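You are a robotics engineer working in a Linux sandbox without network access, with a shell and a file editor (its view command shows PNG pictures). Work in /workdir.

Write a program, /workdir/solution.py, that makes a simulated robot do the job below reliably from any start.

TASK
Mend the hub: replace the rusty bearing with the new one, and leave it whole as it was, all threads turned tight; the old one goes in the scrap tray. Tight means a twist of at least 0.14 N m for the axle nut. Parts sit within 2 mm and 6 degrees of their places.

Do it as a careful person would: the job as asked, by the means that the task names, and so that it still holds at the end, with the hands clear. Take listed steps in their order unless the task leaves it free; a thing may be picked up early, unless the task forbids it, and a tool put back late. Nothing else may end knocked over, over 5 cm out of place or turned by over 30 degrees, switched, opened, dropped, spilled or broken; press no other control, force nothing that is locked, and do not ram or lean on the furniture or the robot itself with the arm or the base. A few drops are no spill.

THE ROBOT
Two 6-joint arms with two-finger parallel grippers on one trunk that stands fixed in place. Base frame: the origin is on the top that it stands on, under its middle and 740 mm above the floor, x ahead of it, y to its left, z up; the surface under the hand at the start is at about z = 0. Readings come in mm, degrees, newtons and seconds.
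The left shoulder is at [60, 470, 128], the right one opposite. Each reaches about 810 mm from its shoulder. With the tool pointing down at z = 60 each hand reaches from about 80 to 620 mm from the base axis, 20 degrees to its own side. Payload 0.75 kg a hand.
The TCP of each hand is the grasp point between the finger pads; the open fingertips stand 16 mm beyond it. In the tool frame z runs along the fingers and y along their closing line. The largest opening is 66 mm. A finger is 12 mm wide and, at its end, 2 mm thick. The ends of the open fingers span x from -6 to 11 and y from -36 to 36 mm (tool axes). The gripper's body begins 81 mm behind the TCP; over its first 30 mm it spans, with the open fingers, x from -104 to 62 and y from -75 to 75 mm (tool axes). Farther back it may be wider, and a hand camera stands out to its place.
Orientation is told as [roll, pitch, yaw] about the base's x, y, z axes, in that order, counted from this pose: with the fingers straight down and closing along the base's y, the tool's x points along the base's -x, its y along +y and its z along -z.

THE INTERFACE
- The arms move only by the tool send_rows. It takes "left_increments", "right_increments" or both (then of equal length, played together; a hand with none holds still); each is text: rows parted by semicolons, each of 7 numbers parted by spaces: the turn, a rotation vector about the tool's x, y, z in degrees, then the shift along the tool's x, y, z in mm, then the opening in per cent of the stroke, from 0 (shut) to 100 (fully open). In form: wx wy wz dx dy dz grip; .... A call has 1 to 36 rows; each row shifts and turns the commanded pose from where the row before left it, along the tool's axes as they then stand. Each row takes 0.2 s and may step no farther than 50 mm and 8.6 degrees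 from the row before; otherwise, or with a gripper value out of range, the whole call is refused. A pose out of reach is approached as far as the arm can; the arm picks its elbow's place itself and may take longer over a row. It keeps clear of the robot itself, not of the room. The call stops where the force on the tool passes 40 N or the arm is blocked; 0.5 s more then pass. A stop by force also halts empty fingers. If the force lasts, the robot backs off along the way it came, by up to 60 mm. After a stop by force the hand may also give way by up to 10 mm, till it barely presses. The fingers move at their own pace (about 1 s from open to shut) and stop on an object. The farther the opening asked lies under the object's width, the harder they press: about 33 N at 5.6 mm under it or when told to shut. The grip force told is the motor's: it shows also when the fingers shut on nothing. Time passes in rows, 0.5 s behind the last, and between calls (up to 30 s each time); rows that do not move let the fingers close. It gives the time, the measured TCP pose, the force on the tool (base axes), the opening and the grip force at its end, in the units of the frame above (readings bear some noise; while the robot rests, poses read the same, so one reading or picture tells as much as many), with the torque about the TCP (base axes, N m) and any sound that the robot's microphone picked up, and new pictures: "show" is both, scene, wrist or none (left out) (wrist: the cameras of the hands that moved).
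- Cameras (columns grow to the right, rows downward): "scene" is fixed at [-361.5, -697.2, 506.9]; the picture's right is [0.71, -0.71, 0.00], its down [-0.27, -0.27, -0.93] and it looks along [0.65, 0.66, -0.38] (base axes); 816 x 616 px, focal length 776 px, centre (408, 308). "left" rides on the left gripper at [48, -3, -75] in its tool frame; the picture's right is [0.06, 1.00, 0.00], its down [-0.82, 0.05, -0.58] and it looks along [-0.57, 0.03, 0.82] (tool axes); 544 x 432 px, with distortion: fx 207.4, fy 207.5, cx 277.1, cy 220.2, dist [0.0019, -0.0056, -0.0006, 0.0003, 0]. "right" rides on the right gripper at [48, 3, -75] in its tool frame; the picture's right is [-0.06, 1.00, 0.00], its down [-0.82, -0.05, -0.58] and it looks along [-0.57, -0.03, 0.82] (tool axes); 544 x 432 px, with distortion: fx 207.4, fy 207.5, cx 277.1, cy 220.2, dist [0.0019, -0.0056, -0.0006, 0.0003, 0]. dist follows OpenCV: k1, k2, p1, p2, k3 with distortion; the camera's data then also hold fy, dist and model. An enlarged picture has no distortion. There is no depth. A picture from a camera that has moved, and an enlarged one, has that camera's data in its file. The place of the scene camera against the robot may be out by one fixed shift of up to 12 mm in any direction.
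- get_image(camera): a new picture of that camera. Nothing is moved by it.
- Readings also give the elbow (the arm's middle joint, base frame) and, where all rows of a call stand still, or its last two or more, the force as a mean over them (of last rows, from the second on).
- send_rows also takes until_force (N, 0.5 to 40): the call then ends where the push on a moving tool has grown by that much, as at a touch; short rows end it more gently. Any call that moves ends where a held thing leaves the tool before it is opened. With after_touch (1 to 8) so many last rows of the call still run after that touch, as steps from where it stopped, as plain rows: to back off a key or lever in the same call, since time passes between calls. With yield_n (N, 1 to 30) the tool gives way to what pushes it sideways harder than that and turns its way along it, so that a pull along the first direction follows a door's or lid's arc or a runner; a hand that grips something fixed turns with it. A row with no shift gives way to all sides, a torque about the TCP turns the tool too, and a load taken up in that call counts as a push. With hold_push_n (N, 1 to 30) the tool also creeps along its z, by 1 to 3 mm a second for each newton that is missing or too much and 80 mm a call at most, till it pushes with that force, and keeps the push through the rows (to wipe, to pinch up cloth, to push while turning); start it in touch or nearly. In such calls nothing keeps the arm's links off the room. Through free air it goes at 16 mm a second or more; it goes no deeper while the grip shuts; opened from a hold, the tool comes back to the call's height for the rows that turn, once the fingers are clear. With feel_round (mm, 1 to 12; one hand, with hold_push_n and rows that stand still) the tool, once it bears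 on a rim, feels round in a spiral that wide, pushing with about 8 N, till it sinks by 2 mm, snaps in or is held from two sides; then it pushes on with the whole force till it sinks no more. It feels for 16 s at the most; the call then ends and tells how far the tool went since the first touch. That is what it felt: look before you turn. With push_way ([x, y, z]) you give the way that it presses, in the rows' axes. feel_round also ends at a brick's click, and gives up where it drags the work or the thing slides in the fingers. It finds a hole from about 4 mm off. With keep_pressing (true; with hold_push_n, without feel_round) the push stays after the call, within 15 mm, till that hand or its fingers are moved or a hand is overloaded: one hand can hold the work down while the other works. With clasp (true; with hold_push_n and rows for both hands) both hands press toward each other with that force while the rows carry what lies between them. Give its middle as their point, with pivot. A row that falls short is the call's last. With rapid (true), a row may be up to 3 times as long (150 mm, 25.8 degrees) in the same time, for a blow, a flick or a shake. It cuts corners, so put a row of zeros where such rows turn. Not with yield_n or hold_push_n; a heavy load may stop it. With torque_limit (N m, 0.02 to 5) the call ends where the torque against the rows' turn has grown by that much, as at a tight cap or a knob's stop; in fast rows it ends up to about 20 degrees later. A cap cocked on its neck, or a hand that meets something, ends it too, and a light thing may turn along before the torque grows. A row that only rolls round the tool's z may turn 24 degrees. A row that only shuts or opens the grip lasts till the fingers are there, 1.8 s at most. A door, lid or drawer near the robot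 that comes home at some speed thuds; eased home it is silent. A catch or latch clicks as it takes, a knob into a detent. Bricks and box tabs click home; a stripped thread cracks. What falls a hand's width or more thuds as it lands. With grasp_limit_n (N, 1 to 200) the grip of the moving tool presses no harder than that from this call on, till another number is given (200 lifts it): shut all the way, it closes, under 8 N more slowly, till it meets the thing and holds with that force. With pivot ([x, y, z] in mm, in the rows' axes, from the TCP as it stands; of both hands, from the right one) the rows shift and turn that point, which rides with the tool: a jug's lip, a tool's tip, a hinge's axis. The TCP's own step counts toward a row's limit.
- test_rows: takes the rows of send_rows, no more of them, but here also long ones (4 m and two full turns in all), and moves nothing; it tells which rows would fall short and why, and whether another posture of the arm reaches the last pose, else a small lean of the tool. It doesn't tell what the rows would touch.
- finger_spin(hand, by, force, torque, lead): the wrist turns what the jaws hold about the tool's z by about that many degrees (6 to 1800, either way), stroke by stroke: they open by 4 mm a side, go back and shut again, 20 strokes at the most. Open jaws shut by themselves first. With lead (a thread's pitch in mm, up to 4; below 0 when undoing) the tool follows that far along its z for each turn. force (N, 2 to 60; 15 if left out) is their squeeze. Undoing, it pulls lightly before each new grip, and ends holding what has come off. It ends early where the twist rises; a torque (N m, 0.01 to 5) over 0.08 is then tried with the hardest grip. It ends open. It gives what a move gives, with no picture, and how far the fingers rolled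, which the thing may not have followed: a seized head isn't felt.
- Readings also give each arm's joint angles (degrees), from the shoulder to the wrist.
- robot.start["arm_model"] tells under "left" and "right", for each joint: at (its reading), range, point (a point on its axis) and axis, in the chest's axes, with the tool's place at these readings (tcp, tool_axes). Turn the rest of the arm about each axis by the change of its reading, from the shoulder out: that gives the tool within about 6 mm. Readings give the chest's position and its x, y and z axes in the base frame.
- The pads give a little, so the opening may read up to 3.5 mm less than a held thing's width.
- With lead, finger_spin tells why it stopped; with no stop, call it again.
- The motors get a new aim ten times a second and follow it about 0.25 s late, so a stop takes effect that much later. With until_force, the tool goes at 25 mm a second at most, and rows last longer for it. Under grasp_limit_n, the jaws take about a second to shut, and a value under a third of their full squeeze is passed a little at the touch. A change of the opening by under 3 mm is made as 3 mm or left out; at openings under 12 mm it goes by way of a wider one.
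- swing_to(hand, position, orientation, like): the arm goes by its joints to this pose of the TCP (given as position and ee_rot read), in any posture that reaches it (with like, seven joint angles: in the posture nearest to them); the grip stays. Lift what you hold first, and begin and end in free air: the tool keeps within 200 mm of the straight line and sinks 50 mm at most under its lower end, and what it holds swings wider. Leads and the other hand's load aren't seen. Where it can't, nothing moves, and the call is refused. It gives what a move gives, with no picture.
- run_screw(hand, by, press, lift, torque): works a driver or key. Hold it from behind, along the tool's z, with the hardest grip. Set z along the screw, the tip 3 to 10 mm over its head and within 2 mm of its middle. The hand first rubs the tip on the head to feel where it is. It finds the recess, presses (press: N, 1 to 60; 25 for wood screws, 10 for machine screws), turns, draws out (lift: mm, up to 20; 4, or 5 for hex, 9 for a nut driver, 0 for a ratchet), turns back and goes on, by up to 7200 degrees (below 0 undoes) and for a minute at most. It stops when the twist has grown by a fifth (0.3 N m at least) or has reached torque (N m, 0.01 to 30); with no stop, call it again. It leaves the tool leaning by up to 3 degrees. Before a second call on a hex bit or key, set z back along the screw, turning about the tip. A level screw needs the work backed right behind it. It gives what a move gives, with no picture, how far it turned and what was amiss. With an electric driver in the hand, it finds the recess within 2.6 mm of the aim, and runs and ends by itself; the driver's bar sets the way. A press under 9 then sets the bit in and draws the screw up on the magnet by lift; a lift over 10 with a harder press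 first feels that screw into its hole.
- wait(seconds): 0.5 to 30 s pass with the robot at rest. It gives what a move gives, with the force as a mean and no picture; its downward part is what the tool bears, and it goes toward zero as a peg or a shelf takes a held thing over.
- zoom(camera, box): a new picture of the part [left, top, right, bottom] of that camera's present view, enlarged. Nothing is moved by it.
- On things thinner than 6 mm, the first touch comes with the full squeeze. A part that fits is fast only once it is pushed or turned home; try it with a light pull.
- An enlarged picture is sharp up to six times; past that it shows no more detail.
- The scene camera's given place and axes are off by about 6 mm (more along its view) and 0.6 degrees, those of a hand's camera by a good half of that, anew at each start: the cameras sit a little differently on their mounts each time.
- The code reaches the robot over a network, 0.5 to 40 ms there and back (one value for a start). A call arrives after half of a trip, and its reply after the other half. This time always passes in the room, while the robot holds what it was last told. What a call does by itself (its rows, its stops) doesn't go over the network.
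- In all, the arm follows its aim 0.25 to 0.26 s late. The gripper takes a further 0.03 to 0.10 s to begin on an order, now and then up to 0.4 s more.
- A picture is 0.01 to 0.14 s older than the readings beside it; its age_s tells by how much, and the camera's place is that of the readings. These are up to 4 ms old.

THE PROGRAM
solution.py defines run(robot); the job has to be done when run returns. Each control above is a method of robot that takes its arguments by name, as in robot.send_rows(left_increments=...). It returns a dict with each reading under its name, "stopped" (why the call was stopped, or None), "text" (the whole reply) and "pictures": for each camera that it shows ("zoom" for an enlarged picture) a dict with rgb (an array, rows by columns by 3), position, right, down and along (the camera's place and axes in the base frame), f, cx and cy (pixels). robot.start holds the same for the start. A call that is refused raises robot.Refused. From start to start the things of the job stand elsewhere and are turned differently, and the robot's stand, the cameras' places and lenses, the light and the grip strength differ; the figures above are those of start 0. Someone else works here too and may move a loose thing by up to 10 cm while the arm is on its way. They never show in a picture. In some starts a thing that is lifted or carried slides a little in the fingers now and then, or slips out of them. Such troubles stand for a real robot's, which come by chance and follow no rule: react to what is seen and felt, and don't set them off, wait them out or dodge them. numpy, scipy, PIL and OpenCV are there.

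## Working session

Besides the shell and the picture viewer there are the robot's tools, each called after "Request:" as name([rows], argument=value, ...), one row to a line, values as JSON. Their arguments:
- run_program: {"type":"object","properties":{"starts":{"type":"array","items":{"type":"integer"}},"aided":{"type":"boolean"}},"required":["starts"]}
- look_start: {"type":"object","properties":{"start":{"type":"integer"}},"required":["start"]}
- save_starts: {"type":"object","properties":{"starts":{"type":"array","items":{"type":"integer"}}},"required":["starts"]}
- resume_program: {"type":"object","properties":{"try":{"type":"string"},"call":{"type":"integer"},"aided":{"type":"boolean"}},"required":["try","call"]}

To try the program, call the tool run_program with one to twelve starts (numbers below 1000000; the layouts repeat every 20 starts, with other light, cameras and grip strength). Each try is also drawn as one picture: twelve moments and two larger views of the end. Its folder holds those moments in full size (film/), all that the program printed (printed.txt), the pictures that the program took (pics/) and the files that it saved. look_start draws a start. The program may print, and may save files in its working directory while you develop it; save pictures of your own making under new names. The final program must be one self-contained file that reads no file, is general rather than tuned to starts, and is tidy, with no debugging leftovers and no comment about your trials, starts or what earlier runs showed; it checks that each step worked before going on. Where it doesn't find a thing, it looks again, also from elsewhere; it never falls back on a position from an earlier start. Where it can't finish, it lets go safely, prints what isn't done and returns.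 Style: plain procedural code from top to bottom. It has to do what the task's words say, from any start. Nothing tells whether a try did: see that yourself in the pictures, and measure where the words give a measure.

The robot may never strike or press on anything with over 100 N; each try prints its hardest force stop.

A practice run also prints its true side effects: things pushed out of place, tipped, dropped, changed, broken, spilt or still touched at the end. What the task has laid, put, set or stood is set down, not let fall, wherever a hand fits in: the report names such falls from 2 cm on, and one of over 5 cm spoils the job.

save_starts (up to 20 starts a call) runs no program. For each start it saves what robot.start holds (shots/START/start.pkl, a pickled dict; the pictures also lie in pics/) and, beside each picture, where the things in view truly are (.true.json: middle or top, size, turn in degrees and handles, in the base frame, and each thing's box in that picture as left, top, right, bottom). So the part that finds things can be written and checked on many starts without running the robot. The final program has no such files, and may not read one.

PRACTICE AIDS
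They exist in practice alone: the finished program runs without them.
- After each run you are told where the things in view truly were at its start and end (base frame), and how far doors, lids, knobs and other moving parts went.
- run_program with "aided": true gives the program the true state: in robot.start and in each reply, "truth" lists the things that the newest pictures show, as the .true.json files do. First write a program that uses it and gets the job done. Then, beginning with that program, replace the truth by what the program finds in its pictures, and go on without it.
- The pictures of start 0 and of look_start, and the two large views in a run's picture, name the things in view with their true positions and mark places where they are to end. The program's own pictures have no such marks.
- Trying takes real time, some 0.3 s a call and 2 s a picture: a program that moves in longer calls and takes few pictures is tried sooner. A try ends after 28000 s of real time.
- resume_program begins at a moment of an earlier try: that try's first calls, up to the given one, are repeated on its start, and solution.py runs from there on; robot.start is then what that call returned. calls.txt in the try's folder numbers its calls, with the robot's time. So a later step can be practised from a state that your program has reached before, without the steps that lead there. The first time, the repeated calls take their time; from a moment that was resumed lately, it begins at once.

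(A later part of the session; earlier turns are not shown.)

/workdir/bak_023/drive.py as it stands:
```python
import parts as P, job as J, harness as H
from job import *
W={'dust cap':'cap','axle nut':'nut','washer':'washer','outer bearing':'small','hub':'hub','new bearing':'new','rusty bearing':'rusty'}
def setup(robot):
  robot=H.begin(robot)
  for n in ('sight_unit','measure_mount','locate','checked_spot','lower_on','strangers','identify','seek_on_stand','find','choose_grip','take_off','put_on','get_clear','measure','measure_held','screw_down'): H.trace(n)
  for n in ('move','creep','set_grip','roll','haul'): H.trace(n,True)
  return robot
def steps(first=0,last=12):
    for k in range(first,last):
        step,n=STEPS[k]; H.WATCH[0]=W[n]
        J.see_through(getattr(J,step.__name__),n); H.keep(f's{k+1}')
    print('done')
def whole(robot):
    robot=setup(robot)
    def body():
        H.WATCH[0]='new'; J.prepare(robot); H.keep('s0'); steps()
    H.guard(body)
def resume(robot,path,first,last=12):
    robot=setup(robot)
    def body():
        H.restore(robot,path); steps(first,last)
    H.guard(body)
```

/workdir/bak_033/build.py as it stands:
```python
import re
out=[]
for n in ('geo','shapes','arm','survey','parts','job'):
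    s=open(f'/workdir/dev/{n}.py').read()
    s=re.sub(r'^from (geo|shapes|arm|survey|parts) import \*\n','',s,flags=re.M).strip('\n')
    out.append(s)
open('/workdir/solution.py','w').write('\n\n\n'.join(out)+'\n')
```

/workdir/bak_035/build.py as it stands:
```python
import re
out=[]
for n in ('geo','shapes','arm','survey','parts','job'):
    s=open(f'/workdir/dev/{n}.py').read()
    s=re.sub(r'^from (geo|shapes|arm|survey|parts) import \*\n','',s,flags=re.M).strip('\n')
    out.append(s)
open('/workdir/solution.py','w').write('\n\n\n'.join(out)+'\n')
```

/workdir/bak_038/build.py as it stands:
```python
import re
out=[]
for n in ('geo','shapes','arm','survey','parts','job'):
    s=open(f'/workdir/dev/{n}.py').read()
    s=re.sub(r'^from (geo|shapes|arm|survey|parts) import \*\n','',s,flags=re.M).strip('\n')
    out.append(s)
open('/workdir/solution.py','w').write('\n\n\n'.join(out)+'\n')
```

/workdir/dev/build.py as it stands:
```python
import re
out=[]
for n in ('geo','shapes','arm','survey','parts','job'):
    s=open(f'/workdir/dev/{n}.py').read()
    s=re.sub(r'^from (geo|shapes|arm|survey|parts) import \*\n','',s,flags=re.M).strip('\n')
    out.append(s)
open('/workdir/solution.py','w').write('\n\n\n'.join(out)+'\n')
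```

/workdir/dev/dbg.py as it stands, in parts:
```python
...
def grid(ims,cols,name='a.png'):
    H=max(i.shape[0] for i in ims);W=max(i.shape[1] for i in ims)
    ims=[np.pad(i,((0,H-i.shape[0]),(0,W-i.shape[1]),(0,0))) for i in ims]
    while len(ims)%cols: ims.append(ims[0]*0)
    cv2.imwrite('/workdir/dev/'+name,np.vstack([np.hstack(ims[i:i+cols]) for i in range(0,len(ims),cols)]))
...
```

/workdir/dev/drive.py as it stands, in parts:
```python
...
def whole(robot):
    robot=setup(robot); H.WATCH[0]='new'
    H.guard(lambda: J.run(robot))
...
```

View /workdir/dev/a.png

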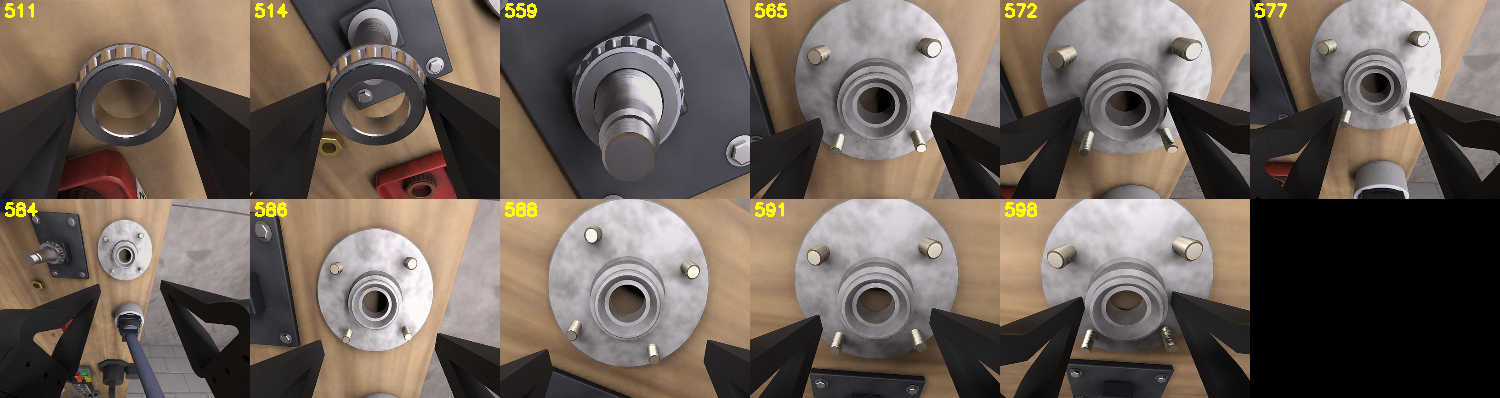

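```bash
cd /workdir/dev; python build.py; diff ../solution.py ../bak_038/solution_built.py; python -m py_compile ../solution.py && rm -rf ../__pycache__; rm -rf ../bak_042; cp -r /workdir/dev ../bak_042; cp ../solution.py ../bak_042/solution_built.py
```

```text
1548,1549c1548
<     popped_off = "pop" in rig.heard.partition("snap")[2]
<     if popped_off or not seated(name):
---
>     if not seated(name):
1576c1575
<     for attempt in range(20):
---
>     for attempt in range(14):
```

Request:
run_program(starts=[416,417,418,419,420,421,422,423,424,425,426,427])

```text
start 416: the program ran to its end; ended at 939 s after 794 calls; force stops 0; side effects: none; picture: runs/042_start416/film.png
truly, at the start (base frame, mm): new bearing middle [148.0, -237.0, 8.0], turned -134.0 degrees; trailer hub middle [175.0, -100.0, 67.0], turned -90.0 degrees; dust cap middle [175.0, -100.0, 100.0], turned -90.0 degrees; scrap tray top [205.0, 130.0, 4.0], turned -90.0 degrees; fuse holder middle [270.0, 645.0, 10.0], turned -90.0 degrees; pushrod middle [280.0, -640.0, 42.0], turned -90.0 degrees; leaflet middle [557.0, -70.0, 133.0], turned -84.0 degrees; pushrod middle [280.0, -680.0, 42.0], turned -90.0 degrees; rocker arm middle [166.0, -670.0, 8.0], turned -90.0 degrees; pushrod middle [280.0, -720.0, 42.0], turned -90.0 degrees
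truly, at the end (base frame, mm): trailer hub middle [175.0, -99.0, 67.0], turned -89.0 degrees; dust cap middle [175.0, -99.0, 100.0], turned -5.0 degrees; rusty bearing middle [205.0, 110.0, 12.0], turned -91.0 degrees; scrap tray top [205.0, 130.0, 4.0], turned -90.0 degrees; scrap tray middle [205.0, 130.0, 14.0], turned -90.0 degrees; fuse holder middle [270.0, 645.0, 10.0], turned -90.0 degrees; leaflet middle [557.0, -70.0, 133.0], turned -84.0 degrees
The hub is mended.

start 417: the program ran to its end; ended at 932 s after 781 calls; force stops 0; side effects: none; picture: runs/042_start417/film.png
truly, at the start (base frame, mm): new bearing middle [131.0, -286.0, 8.0], turned 129.0 degrees; trailer hub middle [175.0, -100.0, 67.0], turned -90.0 degrees; dust cap middle [175.0, -100.0, 100.0], turned -90.0 degrees; scrap tray top [205.0, 130.0, 4.0], turned -90.0 degrees; pushrod middle [280.0, -640.0, 42.0], turned -90.0 degrees; pushrod middle [280.0, -680.0, 42.0], turned -90.0 degrees; fuse holder middle [270.0, 645.0, 10.0], turned -90.0 degrees; pushrod middle [280.0, -720.0, 42.0], turned -90.0 degrees; pushrod middle [280.0, -760.0, 42.0], turned -90.0 degrees; pushrod holder middle [280.0, -740.0, 16.0], turned -90.0 degrees; rocker arm middle [166.0, -670.0, 8.0], turned -90.0 degrees; rocker arm middle [166.0, -725.0, 8.0], turned -90.0 degrees
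truly, at the end (base frame, mm): trailer hub middle [175.0, -99.0, 67.0], turned -90.0 degrees; dust cap middle [175.0, -99.0, 100.0], turned 4.0 degrees; rusty bearing middle [207.0, 116.0, 12.0], turned -89.0 degrees; scrap tray top [205.0, 130.0, 4.0], turned -90.0 degrees; leaflet middle [440.0, -48.0, 133.0], turned -104.0 degrees; scrap tray middle [205.0, 130.0, 14.0], turned -90.0 degrees; fuse holder middle [270.0, 645.0, 10.0], turned -90.0 degrees
The hub is mended.

start 418: the program ran to its end; ended at 1090 s after 920 calls; force stops 0; side effects: none; picture: runs/042_start418/film.png
truly, at the start (base frame, mm): new bearing middle [27.0, -159.0, 8.0], turned 94.0 degrees; trailer hub middle [175.0, -100.0, 67.0], turned -90.0 degrees; dust cap middle [175.0, -100.0, 100.0], turned -90.0 degrees; scrap tray top [205.0, 130.0, 4.0], turned -90.0 degrees; leaflet middle [466.0, -230.0, 133.0], turned -96.0 degrees; fuse holder middle [270.0, 645.0, 10.0], turned -90.0 degrees; pushrod middle [280.0, -640.0, 42.0], turned -90.0 degrees
truly, at the end (base frame, mm): new bearing middle [27.0, -159.0, 8.0], turned 94.0 degrees; trailer hub middle [175.0, -100.0, 67.0], turned -90.0 degrees; small bearing middle [175.0, -100.0, 87.0], turned -90.0 degrees; axle nut middle [-28.0, -211.0, 7.0], turned -72.0 degrees; dust cap middle [49.0, -244.0, 19.0], turned -41.0 degrees; scrap tray top [205.0, 130.0, 4.0], turned -90.0 degrees; scrap tray middle [205.0, 130.0, 14.0], turned -90.0 degrees; fuse holder middle [270.0, 645.0, 10.0], turned -90.0 degrees; leaflet middle [466.0, -230.0, 133.0], turned -96.0 degrees
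washer: it slipped out of the fingers
washer: it cannot be found
washer: it cannot be found
washer: it cannot be found
washer: it cannot be found
washer: it cannot be found
washer: it cannot be found
washer: it cannot be found
washer: it cannot be found
washer: it cannot be found
washer: it cannot be found
washer: it cannot be found
washer: it cannot be found
washer: it cannot be found
washer: it cannot be found
washer: it cannot be found
washer: it cannot be found
washer: it cannot be found
washer: it cannot be found
washer: it cannot be found
Stopped: the washer would not go as it should. Not done: take off the washer, take off the outer bearing, take off the hub, take off the rusty bearing, put on the new bearing, put on the hub, put on the outer bearing, put on the washer, put on the axle nut, put on the dust cap.

start 419: the program ran to its end; ended at 957 s after 815 calls; force stops 0; side effects: none; picture: runs/042_start419/film.png
truly, at the start (base frame, mm): new bearing middle [68.0, -315.0, 8.0], turned -148.0 degrees; trailer hub middle [175.0, -100.0, 67.0], turned -90.0 degrees; dust cap middle [175.0, -100.0, 100.0], turned -90.0 degrees; fuse holder middle [270.0, 645.0, 10.0], turned -90.0 degrees; pushrod middle [280.0, -640.0, 42.0], turned -90.0 degrees; pushrod middle [280.0, -680.0, 42.0], turned -90.0 degrees
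truly, at the end (base frame, mm): trailer hub middle [175.0, -100.0, 67.0], turned -88.0 degrees; dust cap middle [175.0, -100.0, 100.0], turned 147.0 degrees; rusty bearing middle [202.0, 119.0, 12.0], turned -84.0 degrees; scrap tray top [205.0, 130.0, 4.0], turned -90.0 degrees; scrap tray middle [205.0, 130.0, 14.0], turned -90.0 degrees; fuse holder middle [270.0, 645.0, 10.0], turned -90.0 degrees; leaflet middle [545.0, -14.0, 133.0], turned -103.0 degrees
new bearing: it had to be gripped anew
The hub is mended.

start 420: the program ran to its end; ended at 958 s after 805 calls; force stops 0; side effects: none; picture: runs/042_start420/film.png
truly, at the start (base frame, mm): new bearing middle [134.0, -224.0, 8.0], turned 44.0 degrees; trailer hub middle [175.0, -100.0, 67.0], turned -90.0 degrees; dust cap middle [175.0, -100.0, 100.0], turned -90.0 degrees; scrap tray top [205.0, 130.0, 4.0], turned -90.0 degrees; leaflet middle [533.0, -214.0, 133.0], turned -90.0 degrees; fuse holder middle [270.0, 645.0, 10.0], turned -90.0 degrees
truly, at the end (base frame, mm): trailer hub middle [175.0, -99.0, 67.0], turned 1.0 degrees; dust cap middle [175.0, -99.0, 100.0], turned -118.0 degrees; rusty bearing middle [204.0, 116.0, 12.0], turned -76.0 degrees; scrap tray top [205.0, 131.0, 4.0], turned -90.0 degrees; scrap tray middle [205.0, 131.0, 14.0], turned -90.0 degrees; fuse holder middle [270.0, 645.0, 10.0], turned -90.0 degrees; leaflet middle [533.0, -214.0, 133.0], turned -90.0 degrees
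hub: it is not where it was
The hub is mended.

start 421: the program ran to its end; ended at 921 s after 793 calls; force stops 0; side effects: none; picture: runs/042_start421/film.png
truly, at the start (base frame, mm): new bearing middle [13.0, -137.0, 8.0], turned -58.0 degrees; trailer hub middle [125.0, -100.0, 67.0], turned -90.0 degrees; dust cap middle [125.0, -100.0, 100.0], turned -90.0 degrees; scrap tray top [155.0, 130.0, 4.0], turned -90.0 degrees; fuse holder middle [220.0, 645.0, 10.0], turned -90.0 degrees; leaflet middle [490.0, -62.0, 133.0], turned -87.0 degrees
truly, at the end (base frame, mm): trailer hub middle [125.0, -100.0, 67.0], turned -90.0 degrees; dust cap middle [125.0, -100.0, 100.0], turned 166.0 degrees; rusty bearing middle [155.0, 112.0, 12.0], turned -84.0 degrees; scrap tray top [156.0, 130.0, 4.0], turned -90.0 degrees; scrap tray middle [156.0, 130.0, 14.0], turned -90.0 degrees; fuse holder middle [220.0, 645.0, 10.0], turned -90.0 degrees; leaflet middle [490.0, -62.0, 133.0], turned -87.0 degrees
The hub is mended.

start 422: the program ran to its end; ended at 1007 s after 879 calls; force stops 0; side effects: none; picture: runs/042_start422/film.png
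truly, at the start (base frame, mm): new bearing middle [140.0, -231.0, 8.0], turned -54.0 degrees; trailer hub middle [175.0, -100.0, 67.0], turned -90.0 degrees; dust cap middle [175.0, -100.0, 100.0], turned -90.0 degrees; scrap tray top [205.0, 130.0, 4.0], turned -90.0 degrees; leaflet middle [473.0, -102.0, 133.0], turned -96.0 degrees; fuse holder middle [270.0, 645.0, 10.0], turned -90.0 degrees; pushrod middle [280.0, -640.0, 42.0], turned -90.0 degrees
truly, at the end (base frame, mm): trailer hub middle [175.0, -100.0, 67.0], turned -90.0 degrees; dust cap middle [175.0, -100.0, 100.0], turned 141.0 degrees; rusty bearing middle [206.0, 115.0, 12.0], turned -90.0 degrees; scrap tray top [205.0, 130.0, 4.0], turned -90.0 degrees; scrap tray middle [205.0, 130.0, 14.0], turned -90.0 degrees; leaflet middle [473.0, -102.0, 133.0], turned -96.0 degrees; fuse holder middle [270.0, 645.0, 10.0], turned -90.0 degrees
outer bearing: it does not stand where it was put
hub: it does not sit in its place
dust cap: it is not where it was
The hub is mended.

start 423: the program ran to its end; ended at 987 s after 836 calls; force stops 0; side effects: none; picture: runs/042_start423/film.png
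truly, at the start (base frame, mm): new bearing middle [62.0, -310.0, 8.0], turned 178.0 degrees; trailer hub middle [175.0, -200.0, 67.0], turned -90.0 degrees; dust cap middle [175.0, -200.0, 100.0], turned -90.0 degrees; scrap tray top [205.0, 30.0, 4.0], turned -90.0 degrees; fuse holder middle [270.0, 545.0, 10.0], turned -90.0 degrees
truly, at the end (base frame, mm): trailer hub middle [175.0, -199.0, 67.0], turned -89.0 degrees; dust cap middle [175.0, -199.0, 100.0], turned 153.0 degrees; rusty bearing middle [208.0, 10.0, 12.0], turned -92.0 degrees; scrap tray top [205.0, 30.0, 4.0], turned -90.0 degrees; scrap tray middle [205.0, 30.0, 14.0], turned -90.0 degrees; fuse holder middle [270.0, 545.0, 10.0], turned -90.0 degrees; leaflet middle [510.0, -119.0, 133.0], turned -89.0 degrees
washer: it slipped out of the fingers
The hub is mended.

start 424: the program ran to its end; ended at 1061 s after 912 calls; force stops 0; side effects: none; picture: runs/042_start424/film.png
truly, at the start (base frame, mm): new bearing middle [79.0, -324.0, 8.0], turned 51.0 degrees; trailer hub middle [175.0, -100.0, 67.0], turned -90.0 degrees; dust cap middle [175.0, -100.0, 100.0], turned -90.0 degrees; scrap tray top [205.0, 130.0, 4.0], turned -90.0 degrees; pushrod middle [280.0, -640.0, 42.0], turned -90.0 degrees; pushrod middle [280.0, -680.0, 42.0], turned -90.0 degrees; fuse holder middle [270.0, 645.0, 10.0], turned -90.0 degrees; pushrod middle [280.0, -720.0, 42.0], turned -90.0 degrees; rocker arm middle [166.0, -670.0, 8.0], turned -90.0 degrees; pushrod middle [280.0, -760.0, 42.0], turned -90.0 degrees; pushrod holder middle [280.0, -740.0, 16.0], turned -90.0 degrees; rocker arm middle [166.0, -725.0, 8.0], turned -90.0 degrees; rocker arm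 middle [166.0, -780.0, 8.0], turned -90.0 degrees
truly, at the end (base frame, mm): trailer hub middle [175.0, -99.0, 67.0], turned -89.0 degrees; dust cap middle [175.0, -99.0, 100.0], turned 101.0 degrees; rusty bearing middle [205.0, 113.0, 12.0], turned -88.0 degrees; scrap tray top [205.0, 130.0, 4.0], turned -90.0 degrees; scrap tray middle [205.0, 130.0, 14.0], turned -90.0 degrees; fuse holder middle [270.0, 645.0, 10.0], turned -90.0 degrees; leaflet middle [567.0, -127.0, 133.0], turned -92.0 degrees
outer bearing: it slipped out of the fingers
new bearing: it had to be gripped anew
axle nut: it is not where it was
The hub is mended.

start 425: the program ran to its end; ended at 950 s after 810 calls; force stops 1, the hardest at 40 N; side effects: none; picture: runs/042_start425/film.png
truly, at the start (base frame, mm): new bearing middle [222.0, -214.0, 8.0], turned -7.0 degrees; trailer hub middle [175.0, -100.0, 67.0], turned -90.0 degrees; dust cap middle [175.0, -100.0, 100.0], turned -90.0 degrees; scrap tray top [205.0, 130.0, 4.0], turned -90.0 degrees; leaflet middle [434.0, -36.0, 133.0], turned -100.0 degrees; fuse holder middle [270.0, 645.0, 10.0], turned -90.0 degrees; pushrod middle [280.0, -640.0, 42.0], turned -90.0 degrees
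truly, at the end (base frame, mm): trailer hub middle [175.0, -99.0, 67.0], turned -89.0 degrees; dust cap middle [175.0, -99.0, 100.0], turned -101.0 degrees; rusty bearing middle [203.0, 113.0, 12.0], turned -88.0 degrees; scrap tray top [205.0, 130.0, 4.0], turned -90.0 degrees; leaflet middle [434.0, -36.0, 133.0], turned -100.0 degrees; scrap tray middle [205.0, 130.0, 14.0], turned -90.0 degrees; fuse holder middle [270.0, 645.0, 10.0], turned -90.0 degrees
outer bearing: it slipped out of the fingers
washer: it slipped out of the fingers
The hub is mended.

start 426: the program ran to its end; ended at 1039 s after 883 calls; force stops 0; side effects: none; picture: runs/042_start426/film.png
truly, at the start (base frame, mm): new bearing middle [69.0, -329.0, 8.0], turned 136.0 degrees; trailer hub middle [175.0, -100.0, 67.0], turned -90.0 degrees; dust cap middle [175.0, -100.0, 100.0], turned -90.0 degrees; scrap tray top [205.0, 130.0, 4.0], turned -90.0 degrees; leaflet middle [540.0, -258.0, 133.0], turned -69.0 degrees; pushrod middle [280.0, -640.0, 42.0], turned -90.0 degrees; fuse holder middle [270.0, 645.0, 10.0], turned -90.0 degrees; pushrod middle [280.0, -680.0, 42.0], turned -90.0 degrees; pushrod middle [280.0, -720.0, 42.0], turned -90.0 degrees; pushrod holder middle [280.0, -740.0, 16.0], turned -90.0 degrees; rocker arm middle [166.0, -670.0, 8.0], turned -90.0 degrees
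truly, at the end (base frame, mm): trailer hub middle [175.0, -100.0, 67.0], turned -88.0 degrees; dust cap middle [175.0, -100.0, 100.0], turned -85.0 degrees; rusty bearing middle [206.0, 112.0, 12.0], turned -89.0 degrees; scrap tray top [205.0, 130.0, 4.0], turned -90.0 degrees; scrap tray middle [205.0, 130.0, 14.0], turned -90.0 degrees; fuse holder middle [270.0, 645.0, 10.0], turned -90.0 degrees; leaflet middle [540.0, -258.0, 133.0], turned -69.0 degrees
new bearing: it had to be gripped anew
axle nut: it slipped out of the fingers
The hub is mended.

start 427: the program ran to its end; ended at 994 s after 810 calls; force stops 0; side effects: none; picture: runs/042_start427/film.png
truly, at the start (base frame, mm): new bearing middle [67.0, -114.0, 8.0], turned -28.0 degrees; trailer hub middle [175.0, -200.0, 67.0], turned -90.0 degrees; dust cap middle [175.0, -200.0, 100.0], turned -90.0 degrees; scrap tray top [205.0, 30.0, 4.0], turned -90.0 degrees; fuse holder middle [270.0, 545.0, 10.0], turned -90.0 degrees; leaflet middle [527.0, -296.0, 133.0], turned -100.0 degrees
truly, at the end (base frame, mm): trailer hub middle [175.0, -200.0, 67.0], turned -89.0 degrees; dust cap middle [175.0, -200.0, 100.0], turned -12.0 degrees; rusty bearing middle [207.0, 8.0, 12.0], turned -91.0 degrees; scrap tray top [205.0, 30.0, 4.0], turned -90.0 degrees; scrap tray middle [205.0, 30.0, 14.0], turned -90.0 degrees; fuse holder middle [270.0, 545.0, 10.0], turned -90.0 degrees; leaflet middle [527.0, -296.0, 133.0], turned -100.0 degrees
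The hub is mended.
```

View /workdir/runs/042_start418/film.png

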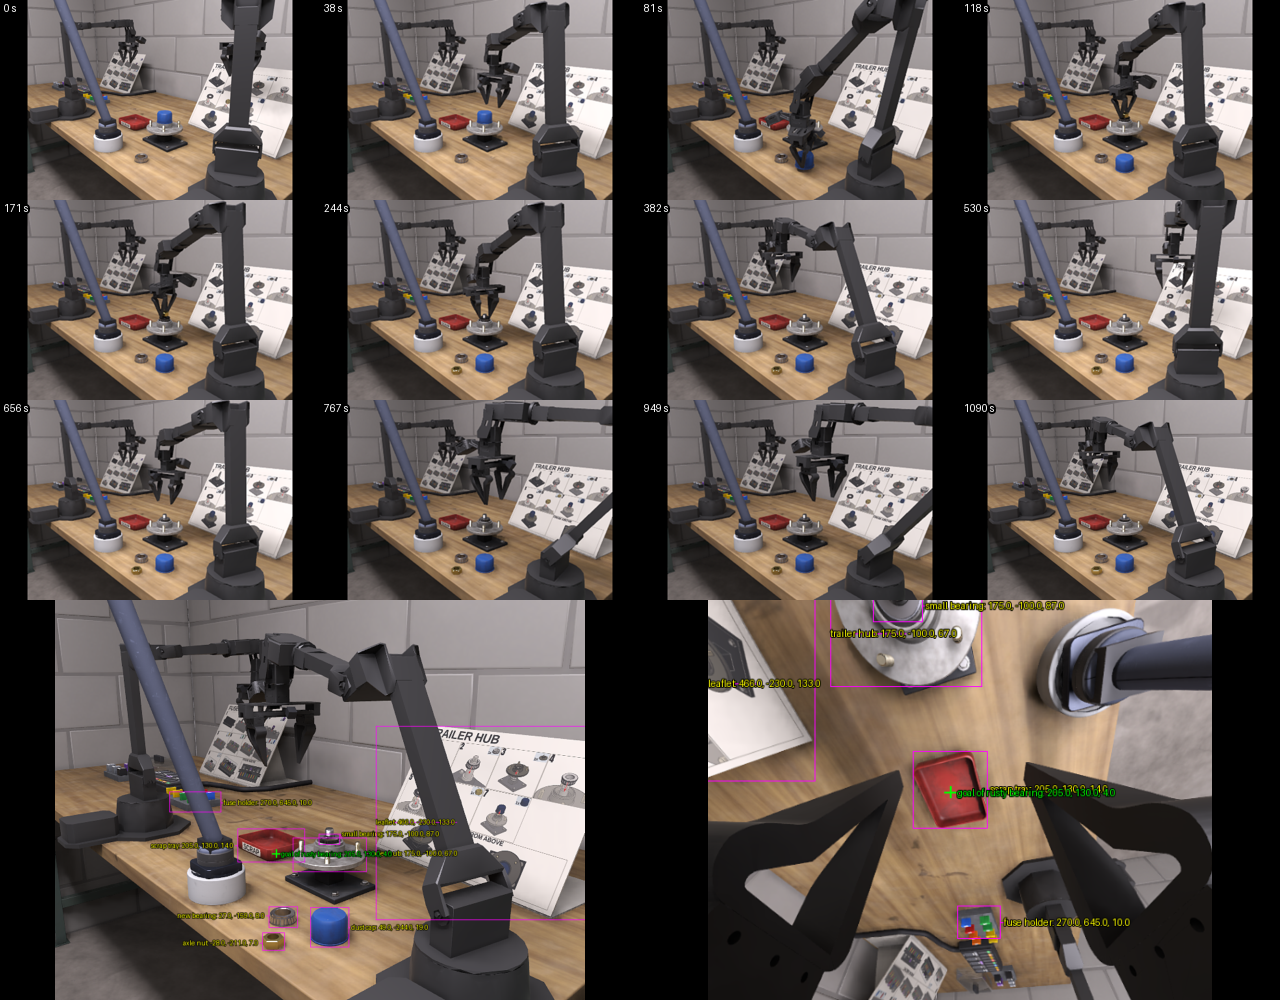

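```bash
cd /workdir/dev; cat > pm.py <<'EOF'
import glob,cv2,sys,numpy as np
from dbg import grid
run,a,b=sys.argv[1],int(sys.argv[2]),int(sys.argv[3]); w=int(sys.argv[4]) if len(sys.argv)>4 else 300; pat=sys.argv[5] if len(sys.argv)>5 else ''
n=lambda f:int(f.split('/')[-1].split('_')[0])
fs=[f for f in sorted(glob.glob(f'/workdir/runs/{run}/pics/*{pat}.png'),key=n) if a<=n(f)<=b][:30]
ims=[]
for f in fs:
    im=cv2.resize(cv2.imread(f),(w,int(w*.794)),interpolation=cv2.INTER_AREA); cv2.putText(im,str(n(f)),(4,16),0,.55,(0,255,255),2); ims.append(im)
grid(ims,1500//w); print(len(fs))
EOF
python pm.py 042_start418 185 262 300
```

```text
10
```

View /workdir/dev/a.png

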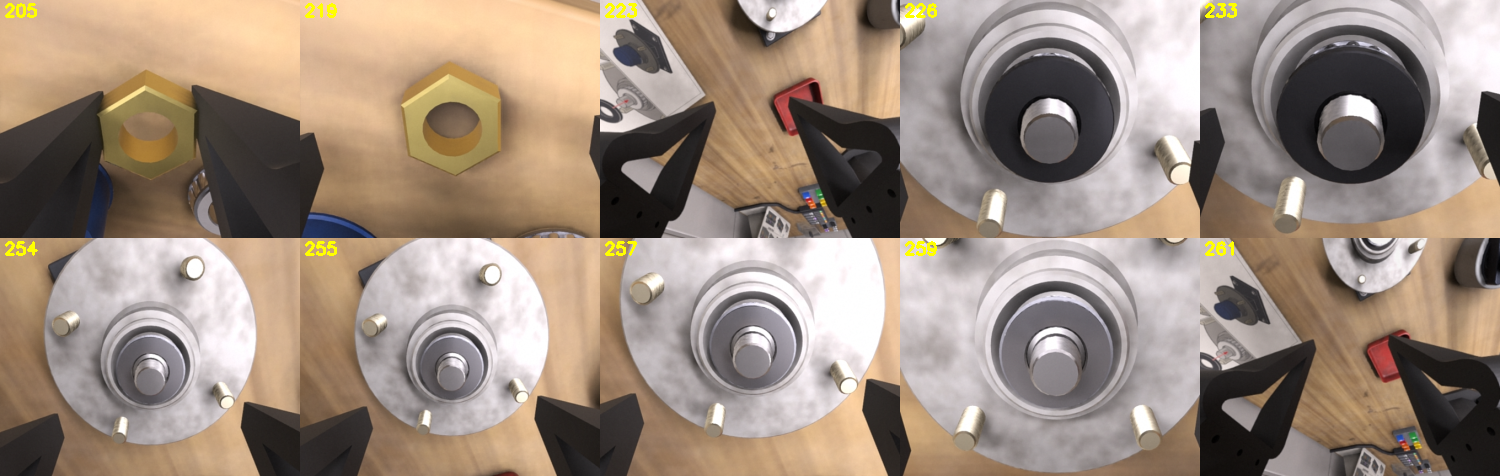

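```bash
cd /workdir/dev; python pm.py 042_start418 261 290 500 right; sed -n 243,254p ../runs/042_start418/calls.txt | tr '\n' ';'; cat ../runs/042_start418/pics/261_right.json | head -c 600
```

```text
10
243 284.6 s send_rows;244 284.7 s get_image;245 288.0 s send_rows;246 288.0 s get_image;247 291.1 s send_rows;248 291.2 s get_image;249 295.1 s send_rows;250 295.1 s get_image;251 296.0 s send_rows;252 296.8 s send_rows;253 297.5 s send_rows;254 298.2 s send_rows;{"position": [226.2, -69.4, 258.8], "right": [-0.9054, 0.4243, 0.0106], "down": [0.3567, 0.7472, 0.5608], "along": [0.23, 0.5115, -0.8279], "f": 207.4, "cx": 277.1, "cy": 220.2, "fy": 207.5, "dist": [0.0019, -0.0056, -0.0006, 0.0003, 0], "model": "radial", "age_s": 0.053}
```

View /workdir/dev/a.png

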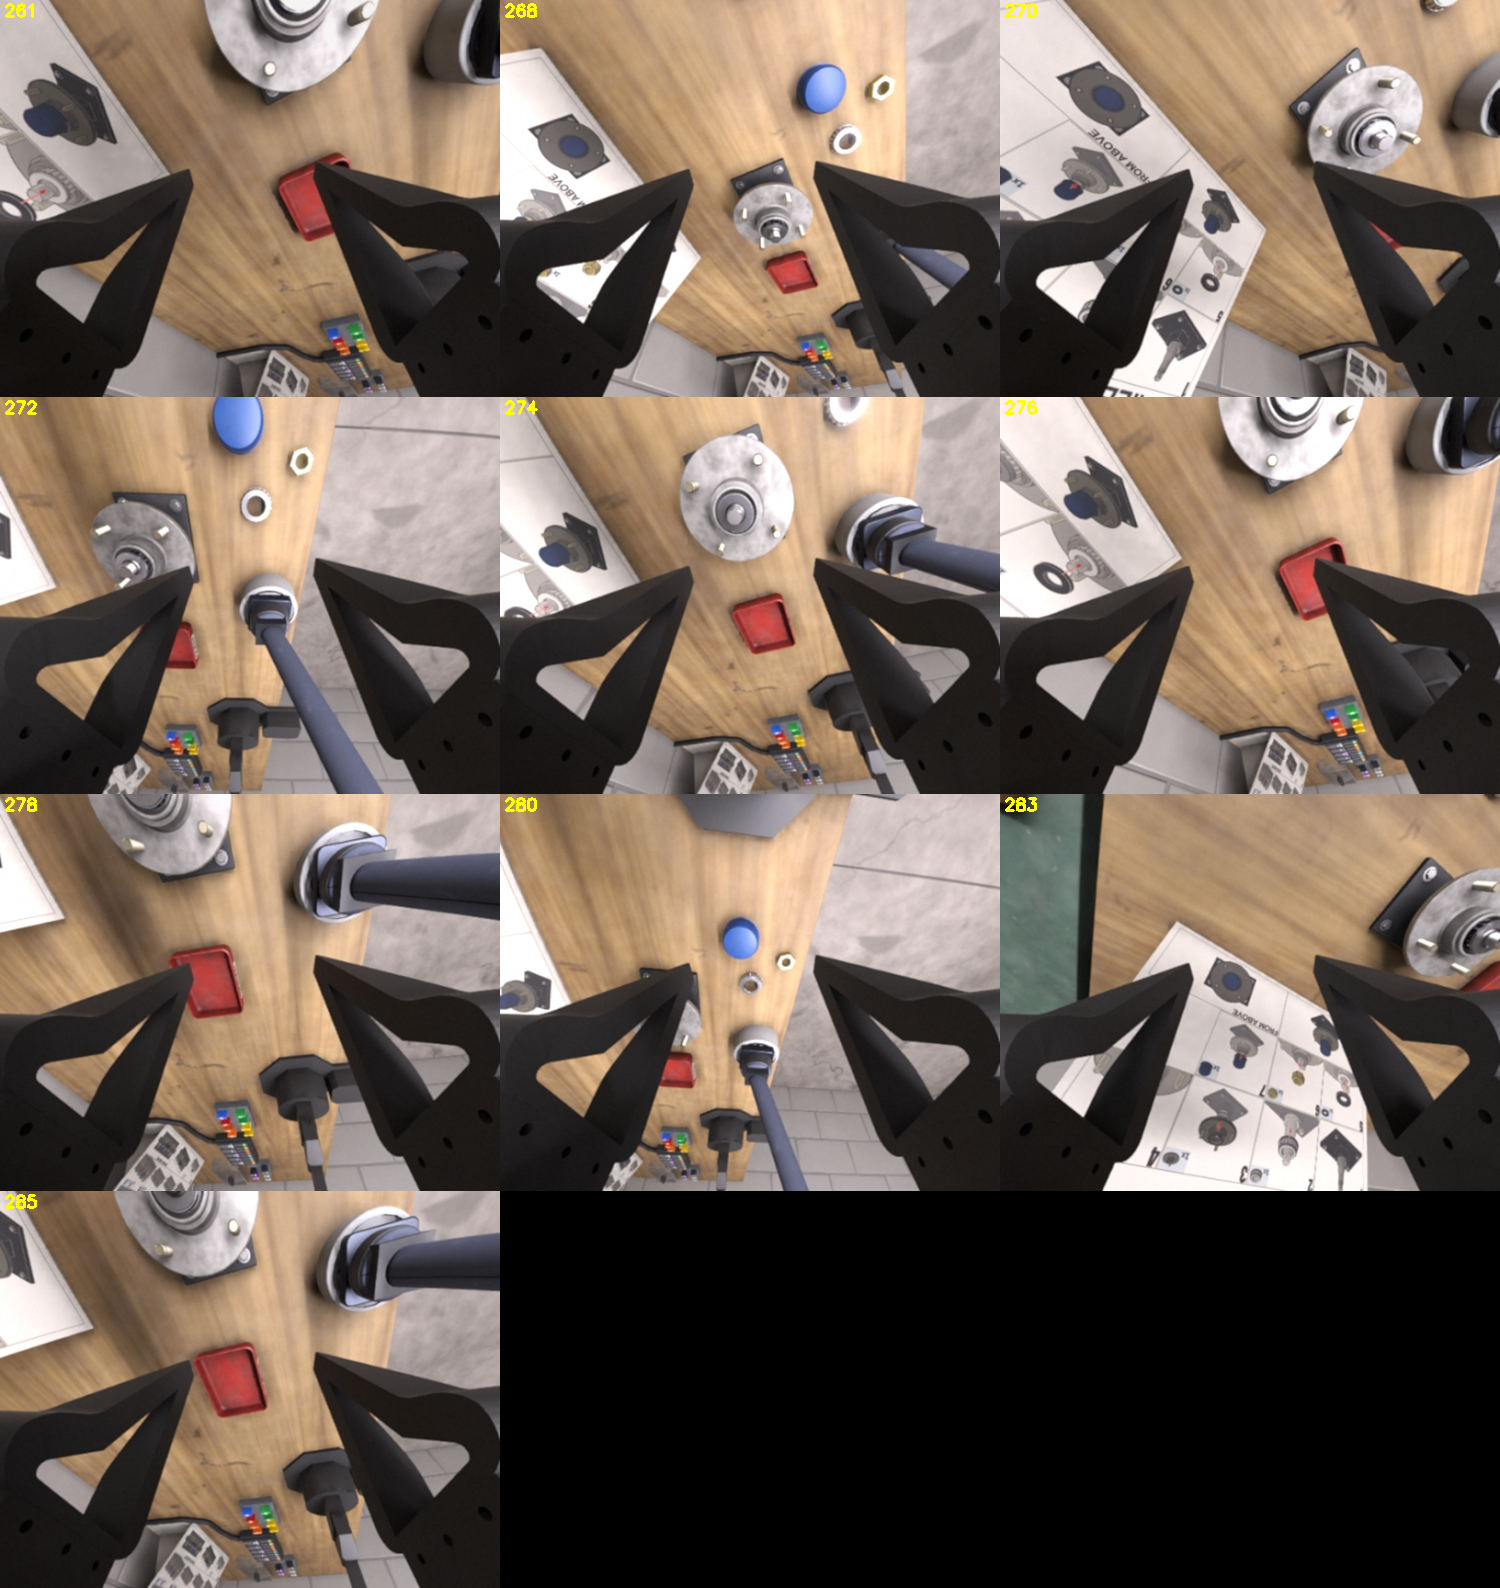

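```bash
cd /workdir/dev; awk '$2>240 && $2<268' ../runs/042_start418/calls.txt | tr '\n' ';'; ls ../runs/042_start418/film
```

```text
204 241.4 s send_rows;205 242.7 s send_rows;206 244.4 s send_rows;207 245.2 s send_rows;208 245.9 s send_rows;209 246.7 s send_rows;210 247.4 s send_rows;211 248.2 s send_rows;212 249.0 s send_rows;213 249.7 s send_rows;214 250.5 s send_rows;215 251.2 s send_rows;216 253.6 s send_rows;217 254.3 s send_rows;218 255.2 s send_rows;219 256.8 s send_rows;220 258.3 s send_rows;221 258.3 s zoom;222 258.5 s zoom;223 259.4 s send_rows;224 259.5 s zoom;225 262.8 s send_rows;226 262.8 s zoom;227 265.6 s send_rows;228 265.6 s get_image;229 267.1 s send_rows;230 267.2 s zoom;00_0s.png
01_38s.png
02_81s.png
03_118s.png
04_171s.png
05_244s.png
06_382s.png
07_530s.png
08_656s.png
09_767s.png
10_949s.png
11_1090s.png
```

```bash
cd /workdir; cat > solution.py <<'EOF'
def run(robot):
    def show(tag,r):
        print(tag,r.get('time_s'),[(t['centre'],t['tilt']) for t in r.get('truth') or [] if 'washer' in t['name'] and 'centre' in t],r.get('right_position'),r.get('right_finger_gap'),[l for l in r.get('text','').split('\n') if 'heard' in l or 'stopp' in l])
    show('start',robot.start)
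    for k in range(4):
        for c in ('scene','right','left'): show(c,robot.get_image(camera=c))
        show('wait',robot.wait(seconds=0.5))
EOF
```

```text
(no output)
```

Request:
resume_program(try="042_start418", call=216, aided=true)

```text
start 418: the program ran to its end; ended at 258 s after 16 calls; force stops 0; side effects: none; picture: runs/043_start418/film.png
truly, at the start (base frame, mm): new bearing middle [27.0, -159.0, 8.0], turned 94.0 degrees; trailer hub middle [175.0, -100.0, 67.0], turned -90.0 degrees; dust cap middle [175.0, -100.0, 100.0], turned -90.0 degrees; scrap tray top [205.0, 130.0, 4.0], turned -90.0 degrees; leaflet middle [466.0, -230.0, 133.0], turned -96.0 degrees; fuse holder middle [270.0, 645.0, 10.0], turned -90.0 degrees; pushrod middle [280.0, -640.0, 42.0], turned -90.0 degrees
truly, at the end (base frame, mm): new bearing middle [27.0, -159.0, 8.0], turned 94.0 degrees; trailer hub middle [175.0, -100.0, 67.0], turned -90.0 degrees; small bearing middle [175.0, -100.0, 87.0], turned -90.0 degrees; thrust washer middle [715.0, 17.0, 2.0], turned 95.0 degrees; axle nut middle [-28.0, -211.0, 7.0], turned -72.0 degrees; dust cap middle [49.0, -244.0, 19.0], turned -41.0 degrees; scrap tray top [205.0, 130.0, 4.0], turned -90.0 degrees; scrap tray middle [205.0, 130.0, 14.0], turned -90.0 degrees; leaflet middle [466.0, -230.0, 133.0], turned -96.0 degrees; fuse holder middle [270.0, 645.0, 10.0], turned -90.0 degrees
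start 253.6 [] [247.0, -25.3, 115.6] 0.0 ['stopped in row 7 (right hand): the held thing left the tool; the commanded pose is now the measured one']
scene None [] None None []
right None [] None None []
left None [([725.0, 17.0, 18.0], 55)] None None []
wait 254.7 [([715.0, 17.0, 2.0], 0)] [247.0, -25.3, 115.6] 0.0 []
scene None [([715.0, 17.0, 2.0], 0)] None None []
right None [([715.0, 17.0, 2.0], 0)] None None []
left None [([715.0, 17.0, 2.0], 0)] None None []
wait 255.8 [([715.0, 17.0, 2.0], 0)] [247.0, -25.3, 115.6] 0.0 []
scene None [([715.0, 17.0, 2.0], 0)] None None []
right None [([715.0, 17.0, 2.0], 0)] None None []
left None [([715.0, 17.0, 2.0], 0)] None None []
wait 256.9 [([715.0, 17.0, 2.0], 0)] [247.0, -25.3, 115.6] 0.0 []
scene None [([715.0, 17.0, 2.0], 0)] None None []
right None [([715.0, 17.0, 2.0], 0)] None None []
left None [([715.0, 17.0, 2.0], 0)] None None []
wait 258.1 [([715.0, 17.0, 2.0], 0)] [247.0, -25.2, 115.7] 0.0 []
```

```bash
cd /workdir; cp bak_042/solution_built.py solution.py; ls runs | tail -1
```

```text
043_start418
```

```bash
cd /workdir; cmp solution.py runs/042_start427/solution.py && echo "solution.py is the version tried on 416-427"; cd dev; python pm.py 042_start422 300 385 250; cp a.png b.png; python pm.py 042_start422 590 680 250; python - <<'EOF'
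import cv2,numpy as np
a,b=cv2.imread('/workdir/dev/b.png'),cv2.imread('/workdir/dev/a.png'); cv2.imwrite('/workdir/dev/a.png',np.vstack([a,b]))
EOF
grep -v "send_rows$\|zoom$\|get_image$\|test_rows$" ../runs/042_start425/calls.txt | head
```

```text
solution.py is the version tried on 416-427
12
10
```

View /workdir/dev/a.png

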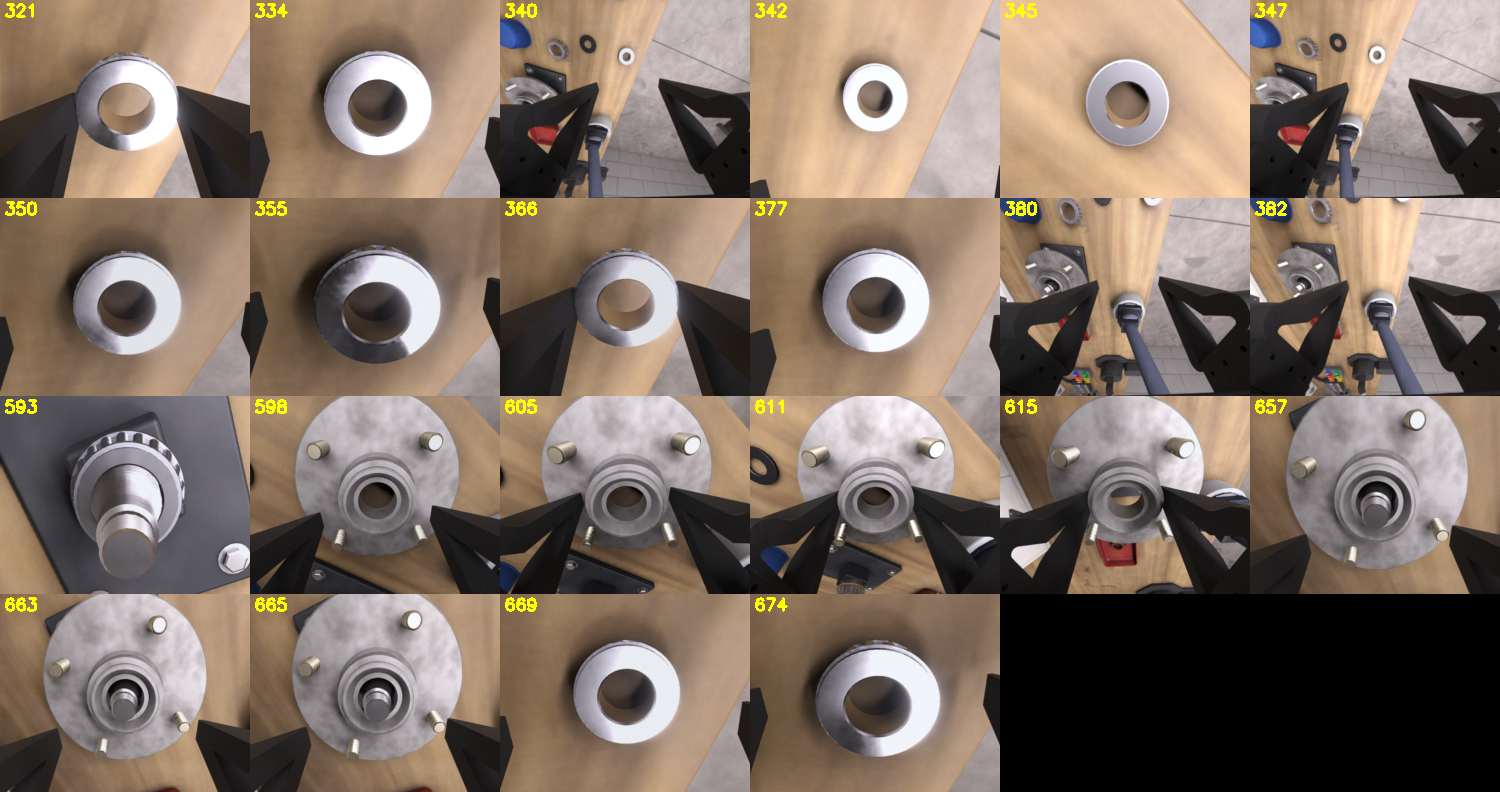

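```bash
cd /workdir; cat > solution.py <<'EOF'
import sys
sys.path.insert(0,'/workdir/dev')
import drive
def run(robot):
    drive.whole(robot)
EOF
```

```text
(no output)
```

Request:
run_program(starts=[425,409], aided=true)

```text
start 425: the program ran to its end; ended at 924 s after 777 calls; force stops 0; side effects: none; picture: runs/044_start425/film.png
truly, at the start (base frame, mm): new bearing middle [222.0, -214.0, 8.0], turned -7.0 degrees; trailer hub middle [175.0, -100.0, 67.0], turned -90.0 degrees; dust cap middle [175.0, -100.0, 100.0], turned -90.0 degrees; scrap tray top [205.0, 130.0, 4.0], turned -90.0 degrees; leaflet middle [434.0, -36.0, 133.0], turned -100.0 degrees; fuse holder middle [270.0, 645.0, 10.0], turned -90.0 degrees; pushrod middle [280.0, -640.0, 42.0], turned -90.0 degrees
truly, at the end (base frame, mm): trailer hub middle [175.0, -99.0, 67.0], turned -90.0 degrees; dust cap middle [175.0, -99.0, 100.0], turned -95.0 degrees; rusty bearing middle [204.0, 114.0, 12.0], turned -89.0 degrees; scrap tray top [205.0, 130.0, 4.0], turned -90.0 degrees; leaflet middle [434.0, -36.0, 133.0], turned -100.0 degrees; scrap tray middle [205.0, 130.0, 14.0], turned -90.0 degrees; fuse holder middle [270.0, 645.0, 10.0], turned -90.0 degrees
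[618] washer: it slipped out of the fingers /thrus 175 -100 96 t0 y-121
[777] The hub is mended. /dust  175 -99 100 t0 y-95

start 409: the program ran to its end; ended at 993 s after 826 calls; force stops 0; side effects: none; picture: runs/044_start409/film.png
truly, at the start (base frame, mm): new bearing middle [287.0, -80.0, 8.0], turned -169.0 degrees; trailer hub middle [175.0, -100.0, 67.0], turned -90.0 degrees; dust cap middle [175.0, -100.0, 100.0], turned -90.0 degrees; scrap tray top [205.0, 130.0, 4.0], turned -90.0 degrees; leaflet middle [483.0, -208.0, 133.0], turned -106.0 degrees; scrap tray middle [205.0, 130.0, 14.0], turned -90.0 degrees; pushrod middle [280.0, -640.0, 42.0], turned -90.0 degrees
truly, at the end (base frame, mm): new bearing middle [175.0, -100.0, 50.0], turned -153.0 degrees; trailer hub middle [175.0, -99.0, 67.0], turned -88.0 degrees; dust cap middle [175.0, -99.0, 100.0], turned 112.0 degrees; rusty bearing middle [205.0, 112.0, 12.0], turned -89.0 degrees; scrap tray top [205.0, 130.0, 4.0], turned -90.0 degrees; scrap tray middle [205.0, 130.0, 14.0], turned -90.0 degrees; fuse holder middle [270.0, 645.0, 10.0], turned -90.0 degrees; leaflet middle [483.0, -208.0, 133.0], turned -106.0 degrees
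[729] axle nut: it slipped out of the fingers /axle  175 -100 105 t0 y147
[826] The hub is mended. /dust  175 -99 100 t0 y112
```

```bash
cd /workdir; cp bak_042/solution_built.py solution.py; ls runs | tail -2; grep -h STOPPED runs/044_start425/log.txt | cut -c1-200
```

```text
044_start409
044_start425
[618 t=665.9] STOPPED stopped in row 1 (right hand): the held thing left the tool; the commanded pose is now the measured one
```

```bash
cd /workdir; cmp solution.py runs/042_start427/solution.py && echo restored; for r in 042_start425 044_start425; do echo $r; tail -22 runs/$r/calls.txt | awk '{if(p)printf "%s:%.1f%s ",$1,$2-p,($4=="send_rows"?"":substr($4,1,1));p=$2}'; echo; done; cd dev; python pm.py 042_start425 590 850 250 zoom
```

```text
restored
042_start425
790:1.5 791:1.6 792:1.5 793:1.5 794:1.5 795:1.5 796:1.5 797:1.5 798:1.6 799:1.5 800:1.5 801:1.5 802:1.5 803:0.7 804:0.0z 805:1.3 806:0.7 807:1.0 808:1.1 809:0.0z 810:1.3 
044_start425
757:1.5 758:1.5 759:1.5 760:1.5 761:1.5 762:1.5 763:1.6 764:1.5 765:1.5 766:1.5 767:1.5 768:1.5 769:1.5 770:0.8 771:0.0z 772:1.1 773:0.7 774:0.9 775:1.2 776:0.0z 777:1.2 
27
```

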